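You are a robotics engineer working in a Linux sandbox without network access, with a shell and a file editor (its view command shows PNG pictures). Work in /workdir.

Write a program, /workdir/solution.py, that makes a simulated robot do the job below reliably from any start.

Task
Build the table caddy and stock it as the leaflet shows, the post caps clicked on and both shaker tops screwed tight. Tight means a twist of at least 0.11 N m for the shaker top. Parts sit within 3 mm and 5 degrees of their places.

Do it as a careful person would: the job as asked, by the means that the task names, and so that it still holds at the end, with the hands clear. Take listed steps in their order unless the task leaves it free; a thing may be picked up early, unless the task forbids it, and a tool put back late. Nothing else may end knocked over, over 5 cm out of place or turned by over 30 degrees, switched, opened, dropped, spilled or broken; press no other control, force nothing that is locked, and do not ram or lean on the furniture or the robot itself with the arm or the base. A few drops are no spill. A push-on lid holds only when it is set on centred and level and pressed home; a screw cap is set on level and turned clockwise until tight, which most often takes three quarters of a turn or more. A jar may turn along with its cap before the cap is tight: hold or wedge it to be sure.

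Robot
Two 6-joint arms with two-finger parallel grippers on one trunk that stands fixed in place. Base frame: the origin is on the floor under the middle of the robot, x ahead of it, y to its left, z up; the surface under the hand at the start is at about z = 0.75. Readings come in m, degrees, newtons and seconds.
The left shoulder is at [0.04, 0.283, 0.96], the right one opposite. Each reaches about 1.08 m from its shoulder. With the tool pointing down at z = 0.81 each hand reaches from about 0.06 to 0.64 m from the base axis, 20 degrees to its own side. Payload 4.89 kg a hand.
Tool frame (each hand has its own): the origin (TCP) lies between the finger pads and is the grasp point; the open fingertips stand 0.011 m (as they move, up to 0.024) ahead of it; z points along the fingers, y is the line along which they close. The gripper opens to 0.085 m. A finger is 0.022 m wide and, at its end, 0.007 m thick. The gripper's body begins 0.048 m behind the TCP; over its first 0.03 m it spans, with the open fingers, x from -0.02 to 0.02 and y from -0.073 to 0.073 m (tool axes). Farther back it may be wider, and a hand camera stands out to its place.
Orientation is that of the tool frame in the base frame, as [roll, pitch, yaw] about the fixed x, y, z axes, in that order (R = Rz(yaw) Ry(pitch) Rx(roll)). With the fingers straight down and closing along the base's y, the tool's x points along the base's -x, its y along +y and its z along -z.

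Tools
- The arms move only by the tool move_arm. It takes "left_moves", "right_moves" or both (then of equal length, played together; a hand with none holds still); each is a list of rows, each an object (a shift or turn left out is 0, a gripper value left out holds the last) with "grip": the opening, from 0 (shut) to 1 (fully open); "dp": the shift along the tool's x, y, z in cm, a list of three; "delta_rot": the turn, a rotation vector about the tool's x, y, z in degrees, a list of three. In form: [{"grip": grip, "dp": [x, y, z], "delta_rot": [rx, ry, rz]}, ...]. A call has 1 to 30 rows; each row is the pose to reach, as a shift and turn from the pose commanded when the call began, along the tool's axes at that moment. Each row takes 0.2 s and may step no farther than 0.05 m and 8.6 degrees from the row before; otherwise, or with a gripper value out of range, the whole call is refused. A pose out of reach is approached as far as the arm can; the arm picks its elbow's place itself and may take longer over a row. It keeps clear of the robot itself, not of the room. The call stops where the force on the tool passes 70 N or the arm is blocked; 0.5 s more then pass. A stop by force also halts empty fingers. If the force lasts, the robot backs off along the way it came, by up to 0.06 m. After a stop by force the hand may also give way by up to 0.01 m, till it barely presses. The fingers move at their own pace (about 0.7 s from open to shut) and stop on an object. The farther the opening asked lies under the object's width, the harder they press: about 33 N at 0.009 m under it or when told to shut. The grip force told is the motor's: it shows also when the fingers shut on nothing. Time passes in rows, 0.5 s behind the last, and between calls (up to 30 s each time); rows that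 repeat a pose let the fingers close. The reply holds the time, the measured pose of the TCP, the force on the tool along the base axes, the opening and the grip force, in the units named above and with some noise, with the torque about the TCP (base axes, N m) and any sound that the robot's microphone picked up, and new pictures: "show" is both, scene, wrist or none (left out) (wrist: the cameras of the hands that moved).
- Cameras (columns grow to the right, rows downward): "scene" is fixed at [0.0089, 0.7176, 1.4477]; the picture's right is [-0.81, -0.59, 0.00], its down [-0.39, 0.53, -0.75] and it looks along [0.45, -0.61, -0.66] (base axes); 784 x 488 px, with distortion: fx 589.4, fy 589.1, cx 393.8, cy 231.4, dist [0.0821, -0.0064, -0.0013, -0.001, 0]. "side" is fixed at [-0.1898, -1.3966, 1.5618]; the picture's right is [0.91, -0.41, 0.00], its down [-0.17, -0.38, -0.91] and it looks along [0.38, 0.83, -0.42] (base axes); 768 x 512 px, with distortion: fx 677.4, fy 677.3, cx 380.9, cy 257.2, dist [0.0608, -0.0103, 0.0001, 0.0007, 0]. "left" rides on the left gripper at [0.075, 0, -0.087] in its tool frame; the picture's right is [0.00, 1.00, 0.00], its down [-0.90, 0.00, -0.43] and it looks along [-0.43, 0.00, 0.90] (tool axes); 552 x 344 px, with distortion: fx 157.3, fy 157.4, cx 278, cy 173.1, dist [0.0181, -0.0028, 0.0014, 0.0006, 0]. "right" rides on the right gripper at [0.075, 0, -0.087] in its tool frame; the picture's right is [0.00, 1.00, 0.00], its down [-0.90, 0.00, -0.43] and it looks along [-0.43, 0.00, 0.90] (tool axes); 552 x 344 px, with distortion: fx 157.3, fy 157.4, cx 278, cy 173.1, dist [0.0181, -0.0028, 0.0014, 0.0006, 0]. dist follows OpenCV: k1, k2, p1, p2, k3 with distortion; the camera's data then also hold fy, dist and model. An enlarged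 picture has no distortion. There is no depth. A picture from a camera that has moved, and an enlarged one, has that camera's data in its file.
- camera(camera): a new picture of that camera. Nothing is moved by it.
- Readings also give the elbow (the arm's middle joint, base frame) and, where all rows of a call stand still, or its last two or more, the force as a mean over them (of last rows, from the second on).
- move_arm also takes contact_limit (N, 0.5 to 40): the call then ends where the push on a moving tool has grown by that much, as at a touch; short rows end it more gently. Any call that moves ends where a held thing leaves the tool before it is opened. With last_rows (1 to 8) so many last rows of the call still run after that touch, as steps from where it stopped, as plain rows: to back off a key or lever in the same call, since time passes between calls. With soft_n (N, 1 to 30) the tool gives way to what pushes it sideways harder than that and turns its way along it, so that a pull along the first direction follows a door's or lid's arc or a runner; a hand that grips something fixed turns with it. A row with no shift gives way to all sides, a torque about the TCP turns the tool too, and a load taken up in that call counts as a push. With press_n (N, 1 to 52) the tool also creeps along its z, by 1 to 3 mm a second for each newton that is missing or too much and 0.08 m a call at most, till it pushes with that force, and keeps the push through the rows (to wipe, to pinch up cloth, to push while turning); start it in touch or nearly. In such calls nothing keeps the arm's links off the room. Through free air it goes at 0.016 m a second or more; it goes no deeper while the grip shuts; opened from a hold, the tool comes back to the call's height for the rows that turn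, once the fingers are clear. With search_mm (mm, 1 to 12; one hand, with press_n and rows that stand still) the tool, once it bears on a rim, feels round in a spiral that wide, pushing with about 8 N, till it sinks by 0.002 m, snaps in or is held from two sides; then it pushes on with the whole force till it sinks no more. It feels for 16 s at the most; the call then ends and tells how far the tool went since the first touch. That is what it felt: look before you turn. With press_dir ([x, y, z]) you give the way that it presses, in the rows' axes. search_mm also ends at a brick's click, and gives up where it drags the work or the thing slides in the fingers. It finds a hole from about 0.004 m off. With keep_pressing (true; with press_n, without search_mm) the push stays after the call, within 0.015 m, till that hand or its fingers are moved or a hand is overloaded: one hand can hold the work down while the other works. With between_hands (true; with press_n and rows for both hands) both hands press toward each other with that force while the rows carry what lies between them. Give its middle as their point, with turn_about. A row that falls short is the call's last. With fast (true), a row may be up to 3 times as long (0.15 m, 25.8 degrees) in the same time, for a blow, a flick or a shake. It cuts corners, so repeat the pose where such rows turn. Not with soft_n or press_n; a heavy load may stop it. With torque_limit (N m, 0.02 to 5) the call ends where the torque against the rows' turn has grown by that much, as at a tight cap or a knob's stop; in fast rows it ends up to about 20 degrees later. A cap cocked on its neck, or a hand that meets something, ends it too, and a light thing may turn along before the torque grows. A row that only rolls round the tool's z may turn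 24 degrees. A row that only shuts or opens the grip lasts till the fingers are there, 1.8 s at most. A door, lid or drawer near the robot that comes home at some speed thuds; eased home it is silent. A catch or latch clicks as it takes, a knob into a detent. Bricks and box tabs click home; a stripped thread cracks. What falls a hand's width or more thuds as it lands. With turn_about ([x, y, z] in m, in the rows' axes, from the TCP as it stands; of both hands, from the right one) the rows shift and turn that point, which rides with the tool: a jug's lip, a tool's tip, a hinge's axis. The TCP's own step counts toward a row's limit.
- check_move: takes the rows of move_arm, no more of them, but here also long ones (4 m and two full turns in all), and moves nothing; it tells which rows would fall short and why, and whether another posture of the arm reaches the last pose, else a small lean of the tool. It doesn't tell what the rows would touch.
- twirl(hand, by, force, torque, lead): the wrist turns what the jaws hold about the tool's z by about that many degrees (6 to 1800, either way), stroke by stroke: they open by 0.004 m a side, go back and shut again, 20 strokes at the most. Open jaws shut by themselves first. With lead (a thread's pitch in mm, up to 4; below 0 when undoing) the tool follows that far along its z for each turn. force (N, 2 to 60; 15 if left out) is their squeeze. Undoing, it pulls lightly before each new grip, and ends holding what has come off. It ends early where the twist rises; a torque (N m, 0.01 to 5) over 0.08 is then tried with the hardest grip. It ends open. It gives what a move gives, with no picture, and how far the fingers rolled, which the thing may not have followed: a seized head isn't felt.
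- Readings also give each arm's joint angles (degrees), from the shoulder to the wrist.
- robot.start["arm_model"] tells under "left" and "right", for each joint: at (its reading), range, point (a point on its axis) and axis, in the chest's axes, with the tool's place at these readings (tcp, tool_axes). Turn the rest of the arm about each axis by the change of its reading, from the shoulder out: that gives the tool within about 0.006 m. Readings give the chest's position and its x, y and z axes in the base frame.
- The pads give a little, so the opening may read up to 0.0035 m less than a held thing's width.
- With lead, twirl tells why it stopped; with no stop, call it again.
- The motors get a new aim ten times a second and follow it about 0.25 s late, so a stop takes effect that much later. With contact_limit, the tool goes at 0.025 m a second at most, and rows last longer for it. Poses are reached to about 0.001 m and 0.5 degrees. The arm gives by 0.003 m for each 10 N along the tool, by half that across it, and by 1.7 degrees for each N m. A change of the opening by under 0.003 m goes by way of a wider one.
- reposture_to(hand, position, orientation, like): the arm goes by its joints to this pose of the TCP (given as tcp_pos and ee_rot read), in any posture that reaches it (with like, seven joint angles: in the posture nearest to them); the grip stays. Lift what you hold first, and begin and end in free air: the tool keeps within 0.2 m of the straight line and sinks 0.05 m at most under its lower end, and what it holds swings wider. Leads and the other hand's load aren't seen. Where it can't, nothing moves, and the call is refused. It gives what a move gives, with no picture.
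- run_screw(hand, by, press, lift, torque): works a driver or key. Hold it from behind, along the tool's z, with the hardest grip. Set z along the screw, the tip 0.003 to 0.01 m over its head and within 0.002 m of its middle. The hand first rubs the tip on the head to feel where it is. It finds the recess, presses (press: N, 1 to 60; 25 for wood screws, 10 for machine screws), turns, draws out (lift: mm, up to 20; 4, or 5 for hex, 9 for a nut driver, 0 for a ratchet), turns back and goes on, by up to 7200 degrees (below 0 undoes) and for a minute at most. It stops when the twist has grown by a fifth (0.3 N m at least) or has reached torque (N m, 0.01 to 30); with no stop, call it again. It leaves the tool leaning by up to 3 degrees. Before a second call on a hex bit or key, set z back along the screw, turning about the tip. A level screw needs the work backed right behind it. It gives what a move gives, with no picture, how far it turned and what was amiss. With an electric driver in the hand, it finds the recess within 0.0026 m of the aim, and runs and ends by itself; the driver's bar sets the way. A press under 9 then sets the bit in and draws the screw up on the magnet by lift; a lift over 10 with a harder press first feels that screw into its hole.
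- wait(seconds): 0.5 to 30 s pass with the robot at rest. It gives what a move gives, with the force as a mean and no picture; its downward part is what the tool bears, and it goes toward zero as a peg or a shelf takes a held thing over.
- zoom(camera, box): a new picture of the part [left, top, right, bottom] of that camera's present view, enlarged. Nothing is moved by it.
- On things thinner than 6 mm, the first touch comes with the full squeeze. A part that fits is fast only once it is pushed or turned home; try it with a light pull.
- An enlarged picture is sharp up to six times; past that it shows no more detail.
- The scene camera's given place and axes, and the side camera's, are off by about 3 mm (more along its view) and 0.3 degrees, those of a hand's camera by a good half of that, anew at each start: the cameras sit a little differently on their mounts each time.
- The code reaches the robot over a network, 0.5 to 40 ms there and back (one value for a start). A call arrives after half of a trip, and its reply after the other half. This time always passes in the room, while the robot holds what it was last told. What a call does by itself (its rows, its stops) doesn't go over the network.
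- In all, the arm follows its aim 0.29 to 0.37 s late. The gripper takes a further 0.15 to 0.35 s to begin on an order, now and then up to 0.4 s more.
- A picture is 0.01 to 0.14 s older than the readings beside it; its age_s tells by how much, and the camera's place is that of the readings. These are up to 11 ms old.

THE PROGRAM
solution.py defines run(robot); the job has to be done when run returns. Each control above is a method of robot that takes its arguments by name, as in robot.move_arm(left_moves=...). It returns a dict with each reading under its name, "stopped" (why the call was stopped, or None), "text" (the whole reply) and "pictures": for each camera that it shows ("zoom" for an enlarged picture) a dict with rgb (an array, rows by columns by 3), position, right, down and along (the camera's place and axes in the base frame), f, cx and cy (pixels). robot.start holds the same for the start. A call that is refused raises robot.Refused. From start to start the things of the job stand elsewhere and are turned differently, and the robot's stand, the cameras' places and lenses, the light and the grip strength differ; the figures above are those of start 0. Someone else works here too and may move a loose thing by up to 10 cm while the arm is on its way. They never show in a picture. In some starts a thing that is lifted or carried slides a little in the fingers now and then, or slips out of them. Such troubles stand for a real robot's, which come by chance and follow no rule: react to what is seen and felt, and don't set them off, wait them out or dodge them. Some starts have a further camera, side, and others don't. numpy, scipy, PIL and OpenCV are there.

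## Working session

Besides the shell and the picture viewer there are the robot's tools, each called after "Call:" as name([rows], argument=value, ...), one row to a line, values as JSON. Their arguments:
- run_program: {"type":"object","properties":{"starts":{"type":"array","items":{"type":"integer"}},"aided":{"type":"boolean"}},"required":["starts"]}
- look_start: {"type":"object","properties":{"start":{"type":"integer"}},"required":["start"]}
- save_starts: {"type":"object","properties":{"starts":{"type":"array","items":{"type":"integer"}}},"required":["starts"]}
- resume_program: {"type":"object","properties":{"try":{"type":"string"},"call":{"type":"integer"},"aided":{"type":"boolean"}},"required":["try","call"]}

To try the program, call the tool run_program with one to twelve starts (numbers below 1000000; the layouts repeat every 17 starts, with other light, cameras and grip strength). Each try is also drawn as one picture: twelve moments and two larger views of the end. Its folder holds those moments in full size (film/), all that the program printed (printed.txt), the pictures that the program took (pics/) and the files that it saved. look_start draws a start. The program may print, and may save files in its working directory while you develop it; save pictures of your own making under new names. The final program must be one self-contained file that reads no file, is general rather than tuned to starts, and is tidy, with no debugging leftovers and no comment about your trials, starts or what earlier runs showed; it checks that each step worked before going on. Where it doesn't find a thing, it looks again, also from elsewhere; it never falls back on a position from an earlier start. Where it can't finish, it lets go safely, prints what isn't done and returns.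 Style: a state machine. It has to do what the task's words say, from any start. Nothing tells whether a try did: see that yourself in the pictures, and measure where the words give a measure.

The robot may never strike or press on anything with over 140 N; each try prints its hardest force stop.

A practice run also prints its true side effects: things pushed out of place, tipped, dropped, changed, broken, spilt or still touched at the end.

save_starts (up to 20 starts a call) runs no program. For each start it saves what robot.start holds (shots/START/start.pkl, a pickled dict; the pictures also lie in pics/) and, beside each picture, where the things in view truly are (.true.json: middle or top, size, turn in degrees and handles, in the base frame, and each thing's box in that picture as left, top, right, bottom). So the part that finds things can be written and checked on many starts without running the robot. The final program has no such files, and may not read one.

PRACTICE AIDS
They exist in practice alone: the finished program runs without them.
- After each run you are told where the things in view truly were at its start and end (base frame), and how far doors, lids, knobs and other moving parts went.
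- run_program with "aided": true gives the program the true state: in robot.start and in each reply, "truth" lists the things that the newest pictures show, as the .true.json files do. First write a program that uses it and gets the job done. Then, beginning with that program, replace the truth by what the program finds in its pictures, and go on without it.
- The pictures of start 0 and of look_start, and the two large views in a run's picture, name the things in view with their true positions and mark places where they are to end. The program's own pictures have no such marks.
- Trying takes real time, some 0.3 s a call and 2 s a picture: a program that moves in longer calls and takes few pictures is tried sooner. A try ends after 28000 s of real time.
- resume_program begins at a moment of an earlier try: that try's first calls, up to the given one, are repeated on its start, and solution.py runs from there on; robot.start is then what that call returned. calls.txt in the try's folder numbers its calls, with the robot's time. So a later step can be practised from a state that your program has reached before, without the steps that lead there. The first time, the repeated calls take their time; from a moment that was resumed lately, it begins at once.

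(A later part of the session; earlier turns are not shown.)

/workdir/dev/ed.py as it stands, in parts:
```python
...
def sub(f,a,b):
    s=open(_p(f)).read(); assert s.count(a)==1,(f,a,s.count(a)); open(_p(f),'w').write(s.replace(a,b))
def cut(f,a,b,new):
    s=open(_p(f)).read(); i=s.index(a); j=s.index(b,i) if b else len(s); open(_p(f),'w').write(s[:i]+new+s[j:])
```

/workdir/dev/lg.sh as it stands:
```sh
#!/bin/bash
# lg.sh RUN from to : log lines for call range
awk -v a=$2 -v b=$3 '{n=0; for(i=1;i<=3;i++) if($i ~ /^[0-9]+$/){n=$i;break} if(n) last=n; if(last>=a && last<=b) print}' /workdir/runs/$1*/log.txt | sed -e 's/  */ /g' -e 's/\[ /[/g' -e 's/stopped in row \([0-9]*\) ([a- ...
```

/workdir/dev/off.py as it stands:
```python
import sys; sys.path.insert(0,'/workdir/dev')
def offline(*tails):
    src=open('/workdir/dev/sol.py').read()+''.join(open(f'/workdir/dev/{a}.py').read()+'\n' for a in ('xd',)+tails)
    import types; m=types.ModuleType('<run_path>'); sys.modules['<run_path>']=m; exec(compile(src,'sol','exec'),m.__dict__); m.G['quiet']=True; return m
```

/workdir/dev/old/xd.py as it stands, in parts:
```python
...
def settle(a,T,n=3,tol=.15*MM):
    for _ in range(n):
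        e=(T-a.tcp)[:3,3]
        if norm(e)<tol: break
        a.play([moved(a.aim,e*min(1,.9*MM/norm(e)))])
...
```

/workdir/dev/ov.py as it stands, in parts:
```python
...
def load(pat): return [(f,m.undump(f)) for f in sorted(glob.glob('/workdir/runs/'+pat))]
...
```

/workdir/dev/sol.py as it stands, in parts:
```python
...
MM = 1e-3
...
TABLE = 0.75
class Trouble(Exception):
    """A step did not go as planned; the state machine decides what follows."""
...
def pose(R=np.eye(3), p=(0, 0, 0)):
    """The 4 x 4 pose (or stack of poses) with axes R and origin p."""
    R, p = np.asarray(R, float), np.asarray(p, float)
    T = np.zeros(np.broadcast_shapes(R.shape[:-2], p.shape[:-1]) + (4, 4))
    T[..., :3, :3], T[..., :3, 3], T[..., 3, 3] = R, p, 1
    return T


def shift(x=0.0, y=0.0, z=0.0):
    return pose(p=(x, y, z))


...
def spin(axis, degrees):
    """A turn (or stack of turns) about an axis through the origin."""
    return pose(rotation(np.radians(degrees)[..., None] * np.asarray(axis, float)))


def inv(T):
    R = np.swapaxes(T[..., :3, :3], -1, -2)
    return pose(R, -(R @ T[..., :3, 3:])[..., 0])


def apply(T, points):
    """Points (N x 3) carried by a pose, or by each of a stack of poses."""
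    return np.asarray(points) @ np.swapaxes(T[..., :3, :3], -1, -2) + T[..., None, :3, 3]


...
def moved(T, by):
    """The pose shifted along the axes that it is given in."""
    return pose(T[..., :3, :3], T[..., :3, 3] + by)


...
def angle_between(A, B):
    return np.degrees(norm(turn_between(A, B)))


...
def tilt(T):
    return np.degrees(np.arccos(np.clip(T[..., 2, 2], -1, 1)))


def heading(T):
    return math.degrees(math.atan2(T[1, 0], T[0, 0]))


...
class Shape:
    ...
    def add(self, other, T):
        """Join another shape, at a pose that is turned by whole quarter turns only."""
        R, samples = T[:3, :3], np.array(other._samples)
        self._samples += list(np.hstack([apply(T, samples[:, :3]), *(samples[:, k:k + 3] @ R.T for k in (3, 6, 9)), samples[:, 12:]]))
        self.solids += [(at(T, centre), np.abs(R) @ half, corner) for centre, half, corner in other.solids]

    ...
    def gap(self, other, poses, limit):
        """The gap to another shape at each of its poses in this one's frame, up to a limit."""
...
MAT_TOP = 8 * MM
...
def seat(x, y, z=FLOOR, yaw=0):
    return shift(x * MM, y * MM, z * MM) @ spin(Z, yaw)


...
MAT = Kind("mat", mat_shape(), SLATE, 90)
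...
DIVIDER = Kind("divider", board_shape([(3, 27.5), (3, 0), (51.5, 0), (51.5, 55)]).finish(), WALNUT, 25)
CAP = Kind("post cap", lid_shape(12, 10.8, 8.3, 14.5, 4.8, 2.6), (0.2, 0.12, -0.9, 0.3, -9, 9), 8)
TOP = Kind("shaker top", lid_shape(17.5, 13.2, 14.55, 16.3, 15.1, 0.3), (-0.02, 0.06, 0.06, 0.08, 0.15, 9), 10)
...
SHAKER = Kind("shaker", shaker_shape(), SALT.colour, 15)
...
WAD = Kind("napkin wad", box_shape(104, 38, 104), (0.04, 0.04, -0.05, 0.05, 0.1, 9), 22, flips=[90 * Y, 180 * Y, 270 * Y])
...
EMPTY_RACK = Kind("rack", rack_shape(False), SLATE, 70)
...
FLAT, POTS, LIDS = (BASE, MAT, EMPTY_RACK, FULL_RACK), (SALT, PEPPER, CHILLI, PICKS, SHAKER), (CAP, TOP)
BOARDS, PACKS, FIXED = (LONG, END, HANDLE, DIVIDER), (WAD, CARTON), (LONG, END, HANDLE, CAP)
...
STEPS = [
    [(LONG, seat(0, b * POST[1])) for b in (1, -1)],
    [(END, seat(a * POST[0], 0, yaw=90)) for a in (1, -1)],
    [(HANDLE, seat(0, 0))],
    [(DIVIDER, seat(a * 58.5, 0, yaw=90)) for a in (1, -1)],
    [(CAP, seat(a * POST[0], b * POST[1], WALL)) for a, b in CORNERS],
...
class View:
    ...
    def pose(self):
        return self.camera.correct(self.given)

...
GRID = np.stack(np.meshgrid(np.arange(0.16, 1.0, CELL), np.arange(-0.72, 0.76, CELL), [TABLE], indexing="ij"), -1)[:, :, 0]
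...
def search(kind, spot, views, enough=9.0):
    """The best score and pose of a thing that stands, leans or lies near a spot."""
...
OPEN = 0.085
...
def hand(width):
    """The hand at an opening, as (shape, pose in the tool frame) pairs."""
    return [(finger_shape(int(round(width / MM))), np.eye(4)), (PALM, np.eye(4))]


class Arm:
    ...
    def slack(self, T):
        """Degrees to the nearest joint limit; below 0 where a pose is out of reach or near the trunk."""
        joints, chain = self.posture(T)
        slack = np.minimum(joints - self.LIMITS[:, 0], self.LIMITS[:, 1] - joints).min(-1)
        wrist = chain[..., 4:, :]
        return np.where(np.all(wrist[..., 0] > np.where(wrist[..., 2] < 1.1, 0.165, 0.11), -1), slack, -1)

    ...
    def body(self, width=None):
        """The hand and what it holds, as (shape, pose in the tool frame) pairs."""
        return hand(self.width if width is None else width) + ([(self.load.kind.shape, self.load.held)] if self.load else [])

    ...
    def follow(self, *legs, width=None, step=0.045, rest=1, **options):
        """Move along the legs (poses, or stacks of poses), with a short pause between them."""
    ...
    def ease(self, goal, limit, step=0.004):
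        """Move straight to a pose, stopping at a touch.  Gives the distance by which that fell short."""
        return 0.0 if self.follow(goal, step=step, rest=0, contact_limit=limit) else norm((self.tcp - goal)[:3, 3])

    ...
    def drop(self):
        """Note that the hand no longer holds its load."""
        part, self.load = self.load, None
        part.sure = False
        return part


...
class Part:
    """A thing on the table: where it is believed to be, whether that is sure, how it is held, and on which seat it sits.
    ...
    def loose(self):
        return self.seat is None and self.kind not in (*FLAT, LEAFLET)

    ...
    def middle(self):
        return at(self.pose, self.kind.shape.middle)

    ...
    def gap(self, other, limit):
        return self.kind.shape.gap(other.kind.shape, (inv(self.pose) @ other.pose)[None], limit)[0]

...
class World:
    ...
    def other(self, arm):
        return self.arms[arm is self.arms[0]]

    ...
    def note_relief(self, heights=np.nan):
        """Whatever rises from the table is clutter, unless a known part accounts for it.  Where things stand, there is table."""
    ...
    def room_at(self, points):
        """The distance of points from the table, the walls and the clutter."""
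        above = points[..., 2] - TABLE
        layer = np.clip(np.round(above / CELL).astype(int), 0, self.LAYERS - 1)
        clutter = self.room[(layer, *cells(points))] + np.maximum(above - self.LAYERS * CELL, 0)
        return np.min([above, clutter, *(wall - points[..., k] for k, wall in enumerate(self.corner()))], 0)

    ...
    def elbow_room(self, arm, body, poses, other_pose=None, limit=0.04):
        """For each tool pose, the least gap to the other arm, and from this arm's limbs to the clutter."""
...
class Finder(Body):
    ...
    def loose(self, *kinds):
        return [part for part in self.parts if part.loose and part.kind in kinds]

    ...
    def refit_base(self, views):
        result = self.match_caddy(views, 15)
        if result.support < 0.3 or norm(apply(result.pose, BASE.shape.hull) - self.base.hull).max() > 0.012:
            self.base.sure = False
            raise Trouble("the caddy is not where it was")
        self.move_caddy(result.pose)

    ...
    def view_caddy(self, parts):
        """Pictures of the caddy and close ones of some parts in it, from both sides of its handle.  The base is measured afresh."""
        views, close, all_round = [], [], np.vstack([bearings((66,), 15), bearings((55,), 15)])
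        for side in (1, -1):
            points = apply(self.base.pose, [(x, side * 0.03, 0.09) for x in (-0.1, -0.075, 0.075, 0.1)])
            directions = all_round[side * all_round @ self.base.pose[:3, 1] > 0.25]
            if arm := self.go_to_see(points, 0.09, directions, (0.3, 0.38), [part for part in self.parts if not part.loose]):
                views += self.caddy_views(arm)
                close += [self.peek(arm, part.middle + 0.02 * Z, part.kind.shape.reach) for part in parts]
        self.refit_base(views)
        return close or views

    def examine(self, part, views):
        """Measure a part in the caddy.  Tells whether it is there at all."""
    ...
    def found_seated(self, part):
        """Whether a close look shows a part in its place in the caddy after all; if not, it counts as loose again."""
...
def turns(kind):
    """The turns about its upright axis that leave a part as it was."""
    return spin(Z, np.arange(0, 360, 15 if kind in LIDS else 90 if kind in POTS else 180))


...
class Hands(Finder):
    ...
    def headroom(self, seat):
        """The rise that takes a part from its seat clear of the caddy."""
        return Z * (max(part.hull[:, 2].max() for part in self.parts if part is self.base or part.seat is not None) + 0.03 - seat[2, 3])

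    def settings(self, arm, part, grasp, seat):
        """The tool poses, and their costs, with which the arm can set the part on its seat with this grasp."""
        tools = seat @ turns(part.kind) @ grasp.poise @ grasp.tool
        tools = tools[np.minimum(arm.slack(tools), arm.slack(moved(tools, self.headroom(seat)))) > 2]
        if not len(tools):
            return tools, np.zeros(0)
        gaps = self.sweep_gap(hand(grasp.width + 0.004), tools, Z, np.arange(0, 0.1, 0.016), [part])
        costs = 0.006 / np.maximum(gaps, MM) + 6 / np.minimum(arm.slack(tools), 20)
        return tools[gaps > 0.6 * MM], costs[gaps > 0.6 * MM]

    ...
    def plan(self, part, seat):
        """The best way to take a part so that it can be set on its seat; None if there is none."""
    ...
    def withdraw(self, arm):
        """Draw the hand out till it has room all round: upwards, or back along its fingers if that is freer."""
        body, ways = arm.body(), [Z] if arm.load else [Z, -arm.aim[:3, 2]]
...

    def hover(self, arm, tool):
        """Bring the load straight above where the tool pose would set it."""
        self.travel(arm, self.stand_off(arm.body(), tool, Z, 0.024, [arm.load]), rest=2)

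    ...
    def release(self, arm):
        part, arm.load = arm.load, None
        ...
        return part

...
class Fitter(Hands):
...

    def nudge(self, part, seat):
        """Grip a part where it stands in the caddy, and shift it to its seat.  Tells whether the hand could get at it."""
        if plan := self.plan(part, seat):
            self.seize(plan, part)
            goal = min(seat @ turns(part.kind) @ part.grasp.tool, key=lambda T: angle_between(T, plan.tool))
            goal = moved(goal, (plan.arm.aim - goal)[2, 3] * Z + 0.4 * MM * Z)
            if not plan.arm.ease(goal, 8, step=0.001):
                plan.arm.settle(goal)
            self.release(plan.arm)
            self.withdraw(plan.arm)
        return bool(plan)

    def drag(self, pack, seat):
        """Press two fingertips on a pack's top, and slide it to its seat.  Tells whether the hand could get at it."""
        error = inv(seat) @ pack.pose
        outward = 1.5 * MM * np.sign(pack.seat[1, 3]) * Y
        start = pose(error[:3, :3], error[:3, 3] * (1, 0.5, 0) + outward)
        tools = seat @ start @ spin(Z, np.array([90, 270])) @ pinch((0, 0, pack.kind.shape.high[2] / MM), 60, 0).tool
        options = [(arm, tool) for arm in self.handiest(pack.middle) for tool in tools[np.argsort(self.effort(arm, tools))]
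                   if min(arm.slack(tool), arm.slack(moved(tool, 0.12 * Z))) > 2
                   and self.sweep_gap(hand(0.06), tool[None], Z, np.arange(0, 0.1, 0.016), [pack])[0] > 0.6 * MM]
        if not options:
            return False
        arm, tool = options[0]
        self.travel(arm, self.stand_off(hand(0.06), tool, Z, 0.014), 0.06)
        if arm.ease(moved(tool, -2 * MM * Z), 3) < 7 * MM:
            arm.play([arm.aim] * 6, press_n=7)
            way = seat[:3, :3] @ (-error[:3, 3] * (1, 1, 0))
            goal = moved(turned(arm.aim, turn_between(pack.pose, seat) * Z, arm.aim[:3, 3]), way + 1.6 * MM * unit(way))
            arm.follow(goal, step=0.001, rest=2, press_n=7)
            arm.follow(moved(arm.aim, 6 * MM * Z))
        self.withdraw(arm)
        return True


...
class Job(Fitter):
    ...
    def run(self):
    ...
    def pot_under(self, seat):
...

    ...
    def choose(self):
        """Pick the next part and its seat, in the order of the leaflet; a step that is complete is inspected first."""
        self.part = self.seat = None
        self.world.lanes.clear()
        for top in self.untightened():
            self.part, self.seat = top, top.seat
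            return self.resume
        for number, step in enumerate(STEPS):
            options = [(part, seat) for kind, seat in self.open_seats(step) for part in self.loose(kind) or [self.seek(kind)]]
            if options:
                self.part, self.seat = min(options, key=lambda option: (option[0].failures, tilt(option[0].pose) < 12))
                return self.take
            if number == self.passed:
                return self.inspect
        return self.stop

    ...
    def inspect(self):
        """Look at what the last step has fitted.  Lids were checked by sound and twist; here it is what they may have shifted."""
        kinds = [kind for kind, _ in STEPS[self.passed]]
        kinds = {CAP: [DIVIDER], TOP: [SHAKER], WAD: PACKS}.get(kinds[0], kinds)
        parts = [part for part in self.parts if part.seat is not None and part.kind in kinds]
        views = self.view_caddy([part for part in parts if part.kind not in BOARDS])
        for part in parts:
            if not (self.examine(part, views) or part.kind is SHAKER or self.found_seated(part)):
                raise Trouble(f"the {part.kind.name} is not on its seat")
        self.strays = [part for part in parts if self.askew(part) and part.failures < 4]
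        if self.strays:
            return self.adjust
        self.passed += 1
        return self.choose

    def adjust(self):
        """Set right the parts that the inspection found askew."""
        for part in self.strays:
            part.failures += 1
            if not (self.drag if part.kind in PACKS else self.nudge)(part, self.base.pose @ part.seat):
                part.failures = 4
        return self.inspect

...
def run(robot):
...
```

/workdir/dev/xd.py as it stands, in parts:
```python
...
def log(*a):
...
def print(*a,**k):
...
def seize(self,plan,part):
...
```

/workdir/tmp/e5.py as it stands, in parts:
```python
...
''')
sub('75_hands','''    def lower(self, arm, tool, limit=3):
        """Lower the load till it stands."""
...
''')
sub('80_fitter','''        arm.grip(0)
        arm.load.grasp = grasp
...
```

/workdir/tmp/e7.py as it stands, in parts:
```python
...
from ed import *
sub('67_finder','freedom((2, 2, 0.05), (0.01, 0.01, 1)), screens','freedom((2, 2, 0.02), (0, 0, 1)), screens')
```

```bash
cd /workdir; dev/lg.sh 053_start140 660 680 150 | grep -v "^ [0-9]* [0-9.]* [lr] [0-9]* True"; echo; dev/lg.sh 053_start146 560 580 150 | grep -v "^ [0-9]* [0-9.]* [lr] [0-9]* True"
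```

```text
 660 1076.2 r 13 w55 True [413.1 -419.8 899.2] err [-1.6 0.5 -0.5] [-0.2 0.1 0. ] F=[0.1 1.1 -0.1] M=[-0.02 0. -0.02] w=56.0 
 > 661 still_there PICKS sup 0.64 n 115 d=(0.2 0.1 0.1) r=(-0.0 -0.0 -0.1) (414.9 -420.0 750.2) yaw 24.5 tilt 0.1 
 662 1080.5 r 18 contact=4 True [415.8 -421.1 830.7] err [1. -0.9 1. ] [-0.2 0.1 0. ] F=[-0.3 -0.7 -1.7] M=[0.01 0. -0.03] w=56.0 
 664 1083.6 r 1 w0 True [415.1 -420.4 829.6] err [0.2 -0.1 -0.1] [-0.1 -0.1 0. ] F=[0. -0.1 -0.4] M=[-0.01 -0.02 -0.01] w=40.8 
== 665 carry 1085s real 1521 cpu 137 toothpick pot
== 666 fit 1090s real 1528 cpu 137 toothpick pot
 > 667 still_there BASE sup 0.57 n 599 d=(-0.4 0.2 0.5) r=(0.0 0.1 0.0) (612.4 85.5 750.6) yaw -90.0 tilt 0.1 
 > 668 refit_load PICKS sup 0.62 n 103 d=(0.1 0.5 0.5) r=(0.1 0.9 0.0) (638.8 -0.7 925.6) yaw -0.1 tilt 0.8 
!! 668 Trouble: the toothpick pot has shifted in the fingers.
== 668 recover 1090s real 1529 cpu 137 toothpick pot
 669 1091.8 l 1 w40 True [402.2 188.5 1162. ] err [-2. -1.8 1.6] [-0.1 0. -0.3] F=[0. -0.9 0.1] M=[0.03 0.02 -0.03] w=40.3 
 671 1093.8 r 1 w0 True [638.7 -1.2 1005. ] err [0.2 -1. 0.8] [-0. -0.1 -0. ] F=[0.2 0.5 -0.6] M=[0.02 0.01 -0.02] w=40.8 
== 672 carry 1095s real 1534 cpu 138 toothpick pot
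== 674 fit 1102s real 1544 cpu 138 toothpick pot
 > 677 match_caddy BASE sup 0.51 n 1425 d=(-0.0 -0.1 0.0) r=(0.0 -0.0 0.0) (612.1 85.2 750.1) yaw -90.0 tilt 0.0 
 > 679 refit_load PICKS sup 0.60 n 194 d=(0.1 -0.5 -5.5) r=(-0.2 -0.7 -0.2) (637.3 1.0 918.5) yaw 179.7 tilt 0.8 

== 560 choose 878s real 1327 cpu 97 pepper pot
== 560 take 878s real 1327 cpu 97 toothpick pot
 > seize toothpick pot right cost 4.1 open 55 tool (545.9 -341.3 837.7) yaw 131.0 tilt 179.9 grasp (0.0 0.0 79.6) yaw 180.0 tilt 180.0
 561 880.8 r 9 w55 True [545.9 -342.8 907.1] err [0.2 -1.4 -0.6] [-0.1 -0.1 0.4] F=[0.3 -0.1 0.9] M=[0.03 -0.01 -0.02] w=55.3 
 > 562 still_there PICKS sup 0.64 n 116 d=(0.1 -0.4 0.1) r=(-0.1 -0.1 0.2) (545.7 -341.0 758.2) yaw -138.8 tilt 0.1 
 563 885.1 r 18 contact=4 True [546.3 -340.6 837.2] err [0.4 0.7 -0.5] [-0.1 -0.1 0.4] F=[-0.9 0.3 0. ] M=[-0.02 -0.01 -0.03] w=55.3 
 564 887.0 r 1 w0 True [546. -340.3 837.2] err [-0.2 0.8 -0.4] [-0.1 -0.1 -0. ] F=[-0.2 -0.3 -0.3] M=[-0.03 -0.02 -0.01] w=41.3 
== 565 carry 888s real 1337 cpu 98 toothpick pot
== 566 fit 893s real 1342 cpu 98 toothpick pot
 > 567 still_there BASE sup 0.63 n 603 d=(0.2 -0.5 0.7) r=(-0.0 -0.1 -0.0) (513.4 -11.9 750.1) yaw -122.3 tilt 0.2 
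 > 568 refit_load PICKS sup 0.69 n 100 d=(-1.0 -0.3 -0.1) r=(-0.3 1.1 -0.3) (487.8 -95.8 925.0) yaw -32.7 tilt 1.2 
!! 568 Trouble: the toothpick pot has shifted in the fingers.
== 568 recover 893s real 1343 cpu 98 toothpick pot
 569 894.1 l 1 w16 True [382.3 549.5 1103.7] err [1. -0. 1.5] [0.2 0.1 -0. ] F=[0.1 0.7 0.3] M=[0. -0.01 0.01] w=16.2 
 571 896.0 r 1 w0 True [488.3 -96.3 1004.2] err [-1.4 0.5 1.3] [0.3 -0.1 -0.1] F=[1. 0.6 -1.2] M=[-0.02 -0.03 0.01] w=41.3 
== 572 carry 897s real 1348 cpu 99 toothpick pot
== 574 fit 905s real 1357 cpu 99 toothpick pot
 > 577 match_caddy BASE sup 0.56 n 1515 d=(0.3 0.2 0.1) r=(0.0 0.0 0.0) (513.9 -12.4 749.5) yaw -122.3 tilt 0.0 
 > 579 refit_load PICKS sup 0.51 n 195 d=(0.4 0.1 0.9) r=(0.1 -0.9 -0.0) (491.1 -97.3 923.7) yaw 147.6 tilt 0.9 
```

```bash
cd /workdir; cat > tmp/t20.py <<'E'
import glob,re
seen=set()
for f in sorted(glob.glob('runs/*/log.txt')):
    L=open(f).read().splitlines(); st=f.split('start')[1].split('/')[0]
    for i,l in enumerate(L):
        m=re.search(r'!! (\d+) Trouble: the (.*) slipped',l)
        if not m: continue
        key=(st,m[2],int(m[1])//30)
        if key in seen: continue
        seen.add(key)
        mv=[x for x in L[max(i-3,0):i] if 'err [' in x]
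        if not mv: continue
        mv=mv[-1]
        sz=[x for x in L[:i] if '> seize' in x]
        if not sz: continue
        num=lambda s:[float(x) for x in re.findall(r'-?\d+\.?\d*',s)]
        t0=num(re.search(r'tool \(([^)]*)\)',sz[-1])[1]); p=num(re.search(r'\[([^\]]*)\]',mv)[1])
        after=[x for x in L[i:i+400] if '> study' in x and float(re.search(r'sup ([\d.]+)',x)[1])>0.45]
        q=re.search(r'\) \(([^)]*)\) yaw \S+ tilt (\S+)',after[0]) if after else None
        print(f.split('/')[1],m[1],m[2].ljust(14),'rows',mv.split()[3],'from',[round(x) for x in t0],'moved',[round(a-b) for a,b in zip(p,t0)],'landed',([round(a-b) for a,b in zip(num(q[1])[:2],p)],round(num(q[1])[2]),q[2]) if q else None, 'thud' if 'thud' in mv else '')
E
python3 tmp/t20.py
```

```text
043_start38 470 post cap       rows 5 from [631, -388, 781] moved [-1, -2, 17] landed None 
044_start54 430 post cap       rows 8 from [375, -297, 788] moved [-1, 2, 78] landed None 
044_start61 549 chilli pot     rows 22 from [631, -475, 830] moved [-2, 18, 210] landed None thud
045_start73 518 post cap       rows 7 from [390, -150, 784] moved [237, 349, 100] landed None 
045_start77 658 shaker top     rows 1 from [302, 96, 779] moved [116, -60, 86] landed None 
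048_start87 832 sugar carton   rows 6 from [541, -225, 836] moved [0, 1, 47] landed None 
048_start91 356 divider        rows 7 from [457, 311, 816] moved [0, 0, 60] landed None 
048_start91 369 divider        rows 7 from [477, 311, 815] moved [0, 0, 60] landed None 
048_start91 494 post cap       rows 5 from [359, -55, 789] moved [0, -1, 42] landed None 
048_start94 699 shaker top     rows 1 from [302, 96, 780] moved [118, -59, 86] landed None 
048_start97 180 long board     rows 21 from [616, 349, 813] moved [1, 0, 61] landed None 
048_start97 440 post cap       rows 31 from [378, -138, 786] moved [18, 126, 90] landed None thud
048_start97 505 post cap       rows 19 from [420, -381, 788] moved [101, 190, 133] landed None thud
049_start104 439 post cap       rows 9 from [462, 134, 780] moved [0, 0, 79] landed None 
049_start104 642 shaker top     rows 6 from [412, -202, 787] moved [0, -1, 48] landed None 
049_start105 180 long board     rows 20 from [477, 363, 813] moved [-1, 0, 63] landed None 
049_start105 383 divider        rows 7 from [432, 278, 815] moved [0, 0, 58] landed None 
049_start108 718 shaker top     rows 1 from [393, 4, 778] moved [142, 57, 86] landed None 
049_start115 709 shaker top     rows 7 from [532, -96, 787] moved [0, -1, 66] landed None 
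049_start115 1009 shaker top     rows 10 from [460, -38, 782] moved [-2, 0, 27] landed None 
049_start117 420 post cap       rows 18 from [378, -194, 786] moved [8, 46, 94] landed None thud
049_start118 585 post cap       rows 13 from [279, 15, 780] moved [130, 227, 111] landed None 
049_start135 795 toothpick pot  rows 4 from [563, -301, 832] moved [2, 0, 26] landed None 
050_start115 879 sugar carton   rows 6 from [529, -195, 836] moved [0, 0, 48] landed None 
053_start136 173 long board     rows 21 from [508, 434, 813] moved [-1, 1, 81] landed None 
053_start136 547 salt pot       rows 7 from [296, 132, 830] moved [-1, 2, 60] landed None thud
053_start137 473 post cap       rows 6 from [279, -364, 778] moved [-1, 1, 48] landed None 
053_start140 140 long board     rows 20 from [520, 365, 813] moved [0, 0, 85] landed None 
053_start140 495 post cap       rows 7 from [386, -8, 780] moved [-1, 0, 66] landed None 
053_start140 512 post cap       rows 6 from [376, -16, 776] moved [0, 1, 47] landed None 
053_start140 607 chilli pot     rows 8 from [640, -258, 838] moved [0, 1, 72] landed None 
053_start144 733 shaker top     rows 1 from [399, 73, 779] moved [91, 25, 87] landed None 
053_start145 608 pepper pot     rows 3 from [450, -334, 829] moved [0, 0, 19] landed None 
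053_start145 746 shaker top     rows 1 from [301, 96, 779] moved [119, -57, 92] landed None 
053_start145 932 napkin wad     rows 5 from [525, -155, 862] moved [0, -1, 42] landed None 
```

```bash
cd /workdir; cat dev/fake.py; cat dev/ed.py; cat dev/build.py
```

```text
import os,sys,pickle,time,types,traceback; sys.path.insert(0,'/workdir/dev')
import numpy as np
from off import offline
m=offline(); globals().update({k:v for k,v in m.__dict__.items() if not k.startswith('__') and k!='print'})
VERB=len(sys.argv)>2
m.log=(lambda *a:print(*a) if a[0]!='   ' and a[0]!=' >' else None) if VERB else (lambda *a:None)
import dv
class Fake:
    def __init__(s):
        s.start=pickle.load(open('/workdir/shots/0/start.pkl','rb')); s.r={k:v for k,v in s.start.items() if k not in('pictures',)}; s.job=None; s.zooms=0; s.on={}
    def move_arm(s,left_moves=None,right_moves=None,**o):
        n='left' if left_moves else 'right'; rows=left_moves or right_moves; a=getattr(s.job,n); T0=a.tcp; prev=T0
        assert len(rows)<=30
        for r in rows:
            T=T0@pose(rotation(np.radians(r['delta_rot'])),np.array(r['dp'])/100)
            assert norm((T-prev)[:3,3])<=.05 and (angle_between(T,prev)<8.6 or (angle_between(T,prev)<24 and T[:3,2]@prev[:3,2]>.9999)),(rel(prev,T)); prev=T
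            if a.slack(T)<-.5: print('   SLACK',n,a.slack(T),desc(T))
            if 'grip' in r: s.r[n+'_gripper_width']=r['grip']*.085 or s.on.get(n,0)
        s.r[n+'_tcp_pos']=T[:3,3]; s.r[n+'_ee_rot']=Rotation.from_matrix(T[:3,:3]).as_euler('xyz',degrees=True)
        s.r['clock']+=.5+.2*len(rows); return {**s.r,'stopped':None,'text':'heard: snap' if o.get('contact_limit',0)>20 else ''}
def zoom(self,arm,box): self.link.robot.zooms+=1; return types.SimpleNamespace(eye=at(arm.tcp,CAMERA[:3,3]))
m.Body.zoom=zoom
m.fit=lambda sh,T,*a,**k:Fit(T,.8,99,0); m.best_fit=lambda sh,T,*a,**k:Fit(T[0],.8,99,0); m.identify=m.fit; m.colouring=lambda *a:1; m.breed=lambda k,P,*a,**kw:(1,P[0])
_s=m.Hands.seize
def seize(self,plan,part):
    self.link.robot.on[plan.arm.name]=plan.grasp.width; S.append('%s:%s%.0f'%(part.kind.name.split()[-2:][0][:4],plan.arm.name[0],plan.cost)); _s(self,plan,part)
m.Hands.seize=seize
m.Fitter.set_on_neck=lambda self,arm,tool:arm.follow(moved(tool,5*MM*Z))
_st=m.Fitter.stroke
def stroke(self,arm,d,*a):
    S.append('arc%.0f'%d); _st(self,arm,d,*a); return True
m.Fitter.stroke=stroke
_pd=m.Hands.put_down
def put_down(self,arm,tool):
    p=arm.load; _pd(self,arm,tool); p.pose=level(p.kind.shape,moved(p.pose,-.001*Z)); S.append('->(%.0f %.0f)'%tuple(p.middle[:2]*1e3))
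m.Hands.put_down=put_down
_g=m.Body.go_to_see
def gts(self,*a):
    r=_g(self,*a)
    if r is None: S.append('NOVIEW-'+sys._getframe(1).f_code.co_name)
    return r
m.Body.go_to_see=gts
for L in eval(sys.argv[1]):
    S=[]; t0=time.time(); R=Fake(); job=R.job=m.Job(R); P,H=pickle.load(open(f'/workdir/tmp/world{L}.pkl','rb')); H=np.nan_to_num(H)
    truth=pickle.load(open([d for s,d in dv.DATA.items() if s%17==L][0]+'/truth.pkl','rb'))
    parts=[Part(getattr(m,n),T) for n,T in P]; job.base.pose=min(parts[0].pose,parts[0].pose@spin(Z,180),key=lambda T:angle_between(T,spin(Z,-90))); job.base.sure=True
    for nn,T,ok in dv.truth_poses(truth):
        if nn in('salt','pepper','picks','chilli'):
            k=getattr(m,nn.upper()); p=[p for p in parts if p.kind is k]
            if not p: parts.append(Part(k,T)); p=parts[-1:]
            if norm(p[0].middle-at(T,k.shape.middle))>.01: p[0].pose=T
    for p in parts[1:]:
        if p.kind is TOP and tilt(p.pose)>90: p.pose=turned(p.pose,np.pi*p.pose[:3,0],p.middle)
        if p.kind in KIT and tilt(p.pose)<8 or p.kind is CARTON: p.pose=level(p.kind.shape,p.pose)
    for p in parts[1:]:
        if p.kind is CAP and L in(5,14) and tilt(p.pose)>60: p.pose=shift(*p.middle[:2],.75)
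        if p.kind is CAP and L==16 and norm(p.middle[:2]-(.455,-.003))<.01: p.pose=shift(.455,-.0045,.7645)@spin(X,180)
    if 'SKIP' in os.environ:
        for st in STEPS[:int(os.environ['SKIP'])]:
            for k,se in st:
                p=[p for p in parts if p.kind is k and p.seat is None][0]; p.seat=se; p.pose=job.base.pose@se; p.sure=True
                job.passed=int(os.environ['SKIP'])
    job.parts+=parts[1:]; job.world.note_relief(H)
    if 'SKIP' in os.environ:
        for p in parts: p.sure=True
        job.world.note_relief()
    job.survey=lambda:job.choose if 'SKIP' in os.environ else job.count
    def seek(kind,near=None): raise SystemError('seek '+kind.name)
    job.seek=seek
    import signal
    def hang(*a): raise SystemError('hang')
    signal.signal(signal.SIGALRM,hang); signal.alarm(240)
    try: job.run()
    except Exception: traceback.print_exc(limit=-8)
    print(L,' '.join(S),'| %.0fs sim, %d zooms, %.0f cpu'%(R.r['clock'],R.zooms,time.time()-t0),flush=True)
def _p(f): return '/workdir/dev/src/'+f+('' if f.endswith('.py') else '.py')
def sub(f,a,b):
    s=open(_p(f)).read(); assert s.count(a)==1,(f,a,s.count(a)); open(_p(f),'w').write(s.replace(a,b))
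def cut(f,a,b,new):
    s=open(_p(f)).read(); i=s.index(a); j=s.index(b,i) if b else len(s); open(_p(f),'w').write(s[:i]+new+s[j:])
import glob,sys
src=''.join(open(f).read() for f in sorted(glob.glob('/workdir/dev/src/*.py')))
src=src.rstrip('\n')+'\n'
open('/workdir/dev/sol.py','w').write(src)
if len(sys.argv)>1:
    tail='' if sys.argv[1]=='final' else '\n\n'+''.join(open(f'/workdir/dev/{a}.py').read()+'\n' for a in sys.argv[1:])
    open('/workdir/solution.py','w').write(src+tail)
print(src.count('\n'),'lines')
```

```bash
cd /workdir; cp -r dev/src dev/old/src_053; cat > tmp/e.py <<'E'
import sys; sys.path.insert(0,'dev')
from ed import *
sub('67_finder','''        self.refit_base(views)
        return close or views
''','''        self.refit_base(views)
        return views, close
''')
cut('90_job','''        kinds = {CAP: [DIVIDER], TOP: [SHAKER]''','''        self.strays = [part''','''        kinds = {CAP: [DIVIDER], TOP: [DIVIDER, *POTS], WAD: PACKS}.get(kinds[0], kinds)
        parts = [part for kind in kinds for part in self.parts if part.seat is not None and part.kind is kind]
        whole, close = self.view_caddy([part for part in parts if part.kind not in BOARDS])
        for part in parts:
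            if not (self.examine(part, whole if part.kind in BOARDS else close) or part.kind is SHAKER or self.found_seated(part)):
                raise Trouble(f"the {part.kind.name} is not on its seat")
''')
cut('90_job','''        for part in self.strays:''','''        return self.inspect''','''        for part in filter(self.askew, self.strays):
            part.failures += 1
            mend = self.drag if part.kind in PACKS else self.straighten if part.kind is DIVIDER else self.nudge
            if not mend(part, self.base.pose @ part.seat):
                part.failures = 4
''')
cut('80_fitter','''    def nudge(''','''    def drag(''','''    def nudge(self, part, seat, *excursions):
        """Grip a part where it stands in the caddy, and shift it to its seat, first beyond that by any excursions.

        Tells whether the hand could get at it."""
        if plan := self.plan(part, seat):
            self.seize(plan, part)
            home = min(seat @ turns(part.kind) @ part.grasp.tool, key=lambda T: angle_between(T, plan.tool))
            home = moved(home, (plan.arm.aim - home)[2, 3] * Z + 0.4 * MM * Z)
            for goal in [*(moved(home, excursion) for excursion in excursions), home]:
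                if not plan.arm.ease(goal, 8, step=0.001):
                    plan.arm.settle(goal)
            self.release(plan.arm)
            self.withdraw(plan.arm)
        return bool(plan)

    def straighten(self, divider, seat):
        """Pots leave the fingers no room at a divider: the one that it has swung towards is slid against it, and back."""
        pots = [part for part in self.parts if part.kind in POTS and not part.loose]
        if not pots:
            return self.nudge(divider, seat)
        end = np.sign(divider.seat[0, 3])
        corner = end * X - np.sign(end * heading(inv(seat) @ divider.pose)) * Y
        pot = max(pots, key=lambda pot: pot.seat[:3, 3] @ corner)
        return self.nudge(pot, self.base.pose @ pot.seat, -3.5 * MM * end * self.base.pose[:3, 0])

''')
sub('75_hands','''        tools = tools[np.minimum(arm.slack(tools), arm.slack(moved(tools, self.headroom(seat)))) > 2]
        if not len(tools):
''','''        tools = tools[(np.minimum(arm.slack(tools), arm.slack(moved(tools, self.headroom(seat)))) > 2) & (tilt(tools) > 150 * (part.kind is CAP))]
        if len(tools):
            tools = tools[self.world.elbow_room(arm, hand(OPEN), tools, self.world.other(arm).parking) > 0.02]
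        if not len(tools):
''')
sub('75_hands','''    def hover(self, arm, tool):''','''    def lift(self, arm):
        """Raise the load.  Near the table's front edge it is drawn inwards as it rises, as far as there is room."""
        short = GRID[self.world.table][:, 0].min() + 0.1 - arm.load.middle[0]
        if short > 0:
            path = moved(arm.aim, 0.01 * Z + np.outer(np.arange(0, short, 0.005), X + 0.3 * Z))
            free = (self.world.gap(arm.body(), path, [arm.load]) > 0.006) & (arm.slack(path) > 2)
            if count := np.argmin(np.append(free, False)):
                arm.follow(path[0], path[:count], step=0.012, rest=0)
        self.withdraw(arm)

    def hover(self, arm, tool):''')
sub('90_job','''            self.seize(plan, part)
            self.withdraw(plan.arm)
''','''            self.seize(plan, part)
            self.lift(plan.arm)
''')
E
python3 tmp/e.py; python3 dev/build.py; cat dev/xd.py
```

```text
2395 lines
import pickle, time, glob, io, os, sys, gzip, traceback
np.set_printoptions(precision=2,suppress=True,linewidth=200)
def desc(T): return '(%.1f %.1f %.1f) yaw %.1f tilt %.1f'%(*(T[:3,3]*1000),heading(T),tilt(T))
def upright(x,y,z,yaw): return shift(x,y,z)@spin(Z,yaw)
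def rel(A,B):
    D=inv(A)@B; return 'd=(%.1f %.1f %.1f) r=(%.1f %.1f %.1f)'%(*(D[:3,3]*1e3),*np.degrees(turn_between(np.eye(4),D)))
def fm(a): return 'F=%s M=%s w=%.1f'%(a.force,a.moment,a.width*1e3)
def said(L): return ' | '.join(s for s in L.readings['text'].split('\n') if not s.startswith(('left_','right_','clock','chest','left joints','right joints')))[:300]
G={'n':0,'t0':time.time(),'link':None,'quiet':False}
def log(*a):
    if G['quiet']: return print(*a)
    with open('log.txt','a') as f: print(*a,file=f)
_print=print
def print(*a,**k):
    if 'file' not in k and not G['quiet']: log('!!',G['n'],*a); a=(G['n'],)+a
    _print(*a,**k)
_call=Link.call
def call(self,name,**k):
    G['n']+=1; G['link']=self; r=_call(self,name,**k)
    for s in r['text'].splitlines():
        if s.startswith('heard'): log('!! sound',G['n'],s)
    return r
Link.call=call
STATIC={k:v for k,v in globals().items() if isinstance(v,(Kind,Shape))}
STATIC.update({k+'.shape':v.shape for k,v in list(STATIC.items()) if isinstance(v,Kind)})
STATIC.update({'seat%d_%d'%(i,j):s for i,st in enumerate(STEPS) for j,(k,s) in enumerate(st)})
CLASSES={k:v for k,v in globals().items() if isinstance(v,type) and v.__module__==Kind.__module__}
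def dump(path,obj,extra={}):
    ids={id(v):k for k,v in {**STATIC,**CLASSES}.items()}; ids.update(extra)
    class P(pickle.Pickler):
        def persistent_id(self,o):
            if isinstance(o,Shape) and id(o) not in ids: return next((('finger',w) for w in FING if FING[w] is o),None)
            return ids.get(id(o))
    os.makedirs(os.path.dirname(path),exist_ok=True)
    with gzip.open(path,'wb',1) as f: P(f).dump(obj)
FING={}
_fs=finger_shape
def finger_shape(w): FING[w]=_fs(w); return FING[w]
def undump(path,robot=None):
    G['dir']=os.path.dirname(os.path.dirname(path))
    class U(pickle.Unpickler):
        def persistent_load(self,k): return finger_shape(k[1]) if isinstance(k,tuple) else {'robot':robot,'none':None,**STATIC,**CLASSES}[k]
    return U(gzip.open(path,'rb')).load()
_vi=View.__init__
def vi(self,*a,**k): _vi(self,*a,**k); self.n=G['n']-G.get('n0',0)*0
View.__init__=vi
View.__getstate__=lambda self:{k:v for k,v in self.__dict__.items() if k not in('rgb','tone','hues','grain','_maps')}
PICS={}
def picfile(v):
    import json
    if G['dir'] not in PICS:
        fs=glob.glob(G['dir']+'/pics/*zoom.json'); js=[json.load(open(f)) for f in fs]
        PICS[G['dir']]=(fs,np.array([[*np.array(j['position'])*1e3,j['f'],j['cx'],j['cy'],int(os.path.basename(f).split('_')[0])*1e-3] for j,f in zip(js,fs)]))
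    fs,K=PICS[G['dir']]; v.file=fs[np.abs(K-[*v.given[:3,3]*1e3,v.focal,*v.centre,v.n*1e-3]).sum(1).argmin()][:-4]+'png'; return v.file
def vs(self,d):
    from PIL import Image
    self.__dict__.update(d); self._maps={}; self.rgb=np.array(Image.open(picfile(self)).convert('RGB'))
    self.tone=cv2.GaussianBlur(np.sqrt(self.rgb.astype(np.float32)+8),(0,0),0.8)
View.__setstate__=vs
_play=Arm.play
def play(self,poses,width=None,**o):
    want=poses[-1]; L=self.link; ok='exc'
    try: ok=_play(self,poses,width,**o); return ok
    finally: log('   ',G['n'],'%.1f'%L.readings['clock'],self.name[0],len(poses),'' if width is None else 'w%.0f'%(width*1e3),' '.join('%s=%.3g'%(k[:7],v) for k,v in o.items()),ok,(self.tcp[:3,3]*1e3).round(1),'err',((self.tcp-want)[:3,3]*1e3).round(1),np.degrees(turn_between(want,self.tcp)).round(1),fm(self),said(L)[:140])
Arm.play=play
def kname(sh): return ([k for k,v in STATIC.items() if v is sh or isinstance(v,Shape) and v.core.shape==sh.core.shape and np.allclose(v.core,sh.core)]+['BASE.shape'])[0][:-6] if not any(v is sh for v in STATIC.values()) else [k for k,v in STATIC.items() if v is sh][0][:-6]
Shape.__getstate__=lambda self:{k:v for k,v in self.__dict__.items() if k not in('_samples','probes')}
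def recorded(name):
    f=globals()[name]
    def g(*a,**k):
        r=f(*a,**k); who=sys._getframe(1).f_code.co_name
        if who in('study','still_there','match_caddy','resume','refit_load','examine','turn_back','calibrate'):
            sh=a[0].shape if isinstance(a[0],Kind) else a[0]; T=a[1][0] if np.ndim(a[1])==3 else a[1]; G['k']=G.get('k',0)+1
            log(' >',G['n'],who,kname(sh),'sup %.2f n %d'%(r.support,r.count),rel(T,r.pose),desc(r.pose),'col %.2f'%colouring(a[0],r.pose,a[2]) if name=='identify' else '')
            if not G['quiet']: dump('./rec/%04d_%s_%s_%d.pkl'%(G['n'],who,kname(sh),G['k']),(name,a,k,r))
        return r
    globals()[name]=g
for name in('fit','best_fit','identify'): recorded(name)
_detect=detect
def detect(kind,*a,**k):
    r=_detect(kind,*a,**k); log(' > detect',kind.name,' '.join('%.2f(%.0f %.0f t%.0f)'%(s,*at(T,kind.shape.middle)[:2]*1e3,tilt(T)) for s,T in r[:6]))
    if not G['quiet']: G['k']=G.get('k',0)+1; dump('./rec/%04d_detect_%s_%d.pkl'%(G['n'],kname(kind.shape),G['k']),('detect',(kind,a[0],a[1].astype(np.float16),*a[2:]),{},r))
    return r
def staged(name):
    f=getattr(Job,name)
    def g(self):
        L=self.link; log('==',G['n'],name,'%.0fs'%L.readings['clock'],'real %.0f cpu %.0f'%(time.time()-G['t0'],time.process_time()),self.part.kind.name if self.part else '')
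        if G['n'] and not G['quiet']:
            L.readings.pop('pictures',None); L.readings.pop('truth',None)
            dump('./ck/%04d_%s_%.1f.pkl'%(G['n'],name,L.readings['clock']),(self,name,G['n']),{id(L.robot):'robot',id(self.world.room):'none',id(self.world.clutter):'none'})
        return f(self)
    setattr(Job,name,g)
for name in 'survey relocate count choose take carry regrasp fit screw resume inspect adjust recover doubt stop'.split(): staged(name)
_seize=Hands.seize
def seize(self,plan,part):
    log(' > seize',part.kind.name,plan.arm.name,'cost %.1f open %.0f'%(plan.cost,plan.opening*1e3),'tool',desc(plan.tool),'grasp',desc(plan.grasp.tool)); return _seize(self,plan,part)
Hands.seize=seize
def restore(path,robot=None):
    job,name,n=undump(path,robot); job.world.__dict__.setdefault('table',np.zeros(GRID.shape[:2],bool)); job.world.__dict__.setdefault('lanes',[]); job.world.note_relief(); G['n']=n
    for a in job.arms:
        if np.ndim(a.doubt)==0: a.doubt=Arm.SCATTER
    job.__dict__.pop('askew',None); job.__dict__.setdefault('capped',[])
    for p in job.parts: p.pose=trued(p.pose); p.__dict__.setdefault('likeness',1.5); p.__dict__.setdefault('snags',[])
    job.__dict__.setdefault('doubted',[]); job.__dict__.setdefault('fruitless',collections.Counter())
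    return job,name
def run(robot):
    if robot.start['clock']>1:
        want=open('/workdir/dev/resume.txt').read().split()
        path=min((f for w in want for f in glob.glob('/workdir/runs/%s*/ck/%04d_%s_*.pkl'%(w.split(':')[0],int(w.split(':')[1]),w.split(':')[2]))),key=lambda f:abs(float(f.split('_')[-1][:-4])-robot.start['clock']))
        job,name=restore(path,robot); _print('resume',path)
        def first():
            del job.survey; return getattr(job,name)
        job.survey=first; job.MOST_SECONDS=robot.start['clock']+500
    else: job=Job(robot)
    try: job.run()
    finally:
        b=job.base.pose
        log('END %.0fs real %.0f cpu %.0f'%(job.link.readings['clock'],time.time()-G['t0'],time.process_time()),'base',desc(b))
        for p in job.parts:
            if p.seat is not None: log('  final',p.kind.name,rel(b@p.seat,p.pose))
```

```bash
cd /workdir; python3 - <<'E'
import sys; sys.path.insert(0,'dev')
from ed import *
sub('75_hands','arm.follow(path[0], path[:count], step=0.012, rest=0)','arm.follow(path[:count], step=0.012, rest=0)')
s=open('dev/fake.py').read()
head,loop=s.split('for L in eval(sys.argv[1]):')
setup=loop[:loop.index("    if 'SKIP' in os.environ:")]
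open('dev/drop.py','w').write(head+'''
import signal
def hang(*a): raise SystemError('hang')
signal.signal(signal.SIGALRM,hang)
m.print=lambda *a:S.append('['+str(a[0]).replace('Trouble: ','')[:60]+']') if 'Trouble' in a[0] else None
STEPSET=eval(os.environ.get('STEPS','[4,4,4,5,5,6,7]'))
for seed in eval(sys.argv[1]):
    rng=np.random.default_rng(seed); L=int(rng.integers(17)); step=int(rng.choice(STEPSET))'''+setup+'''
    for st in STEPS[:step]:
        for k,se in st:
            p=[p for p in parts if p.kind is k and p.seat is None][0]; p.seat=se; p.pose=job.base.pose@se
    job.passed=step
    for p in parts: p.sure=True
    job.parts+=parts[1:]; job.world.note_relief(H); job.world.note_relief()
    for p in list(job.parts):
        if p.kind is TOP and p.seat is not None: job.pot_under(p.seat).kind=SHAKER; job.parts.remove(p); job.capped.append(p.seat)
    k,se=STEPS[step][rng.integers(len(STEPS[step]))]; c=job.loose(k); v=c[rng.integers(len(c))]
    for k2,s2 in STEPS[step]:
        o=[p for p in job.loose(k2) if p is not v]
        if s2 is not se and o and (k2 is not k or rng.random()<.7): o[0].seat=s2; o[0].pose=job.base.pose@s2
        if s2 is not se and o and k2 is TOP and o[0].seat is not None: job.pot_under(s2).kind=SHAKER; job.parts.remove(o[0]); job.capped.append(s2)
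    mat=[p for p in job.parts if p.kind is MAT]; ok=False
    for _ in range(300):
        att=spin(X,rng.choice([0,90,180]) if k in LIDS else 90 if rng.random()<.75 else 0)
        T=spin(Z,rng.uniform(0,360))@att@shift(*-k.shape.middle); xy=v.middle+(job.base.middle-v.middle)*rng.random()*(rng.random()<.3)+rng.normal(0,.035,3)
        T=moved(T,(xy[0],xy[1],TABLE-apply(T,k.shape.hull)[:,2].min())); h=apply(T,k.shape.hull); bad=False
        for f in mat+[p for p in job.parts if p.kind is EMPTY_RACK]:
            ins=np.all(np.abs(apply(inv(f.pose),h)[:,:2])<f.kind.shape.high[:2],1)
            if ins.all(): T=moved(T,MAT_TOP*Z if f.kind is MAT else .0215*Z); bad|=f.kind is not MAT and k not in BOARDS
            elif ins.any(): bad=True
        q=Part(k,T)
        if not bad and h[:,0].min()>GRID[job.world.table][:,0].min()-.01 and all(p.gap(q,.003)>.001 for p in job.parts if p is not v and p.kind not in(MAT,EMPTY_RACK)) and job.world.room_at(q.hull*(1,1,0)+.77*Z).min()>.003: ok=True; break
    if not ok: continue
    v.pose=T; v.failures=1; job.world.note_relief(); S.append('%s tilt %.0f (%.0f %.0f):'%(k.name,tilt(T),*v.middle[:2]*1e3))
    job.survey=lambda:job.choose
    job.inspect=lambda:(S.append('DONE'),None)[1]
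    def seek(kind,near=None): raise SystemError('seek '+kind.name)
    job.seek=seek
    signal.alarm(150)
    try: job.run()
    except Exception as e: S.append('EXC '+repr(e)+traceback.format_exc().splitlines()[-3][-80:])
    signal.alarm(0)
    print(seed,'L%d'%L,'' if 'DONE' in S else 'FAIL',' '.join(S)[:420],'| %.0fs %.0f cpu'%(R.r['clock'],time.time()-t0),flush=True)
''')
E
python3 dev/build.py; export OMP_NUM_THREADS=1 OPENBLAS_NUM_THREADS=1; (timeout 560 python3 dev/drop.py "range(0,60)" > tmp/d0.txt 2>&1 &) ; timeout 560 python3 dev/drop.py "range(100,160)" > tmp/d1.txt 2>&1; sleep 1; cat tmp/d0.txt tmp/d1.txt | wc -l; grep -h "FAIL\|\[\|Error" tmp/d0.txt tmp/d1.txt | cut -c1-330
```

```text
2395 lines
90
6 L7 FAIL pepper pot tilt 90 (424 -15): [the hand cannot get at the pepper pot.] EXC SystemError('seek pepper pot')    def seek(kind,near=None): raise SystemError('seek '+kind.name) | 3s 4 cpu
25 L8 FAIL post cap tilt 90 (612 117): [the hand cannot get at the post cap.] EXC SystemError('seek post cap')    def seek(kind,near=None): raise SystemError('seek '+kind.name) | 3s 8 cpu
29 L15 FAIL post cap tilt 180 (425 -37): post:r1 ->(408 -52) post:r1 ->(408 -52) post:r1 ->(408 -52) post:r1 ->(408 -52) post:r1 ->(408 -52) EXC SystemError('hang')    def hang(*a): raise SystemError('hang') | 102s 150 cpu
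36 L6 FAIL post cap tilt 90 (366 -69): post:r3 post:r2 ->(412 -4) post:r1 ->(412 -4) post:r1 ->(412 -4) post:r1 ->(412 -4) post:r1 ->(412 -4) post:r1 ->(412 -4) post:r1 ->(412 -4) post:r1 ->(412 -4) post:r1 [the post cap cannot be brought to its place.] | 191s 40 cpu
136 L16  post cap tilt 90 (566 47): post:r3 post:r3 ->(596 44) post:l3 [the left arm found no way.] post:r3 ->(596 -16) post:r3 DONE | 113s 34 cpu
143 L15 FAIL post cap tilt 180 (416 -182): post:r3 post:r1 ->(408 -52) post:l2 ->(408 -52) post:r2 ->(408 -52) post:r1 ->(408 -52) post:r1 ->(408 -52) EXC SystemError('hang')    def hang(*a): raise SystemError('hang') | 140s 150 cpu
```

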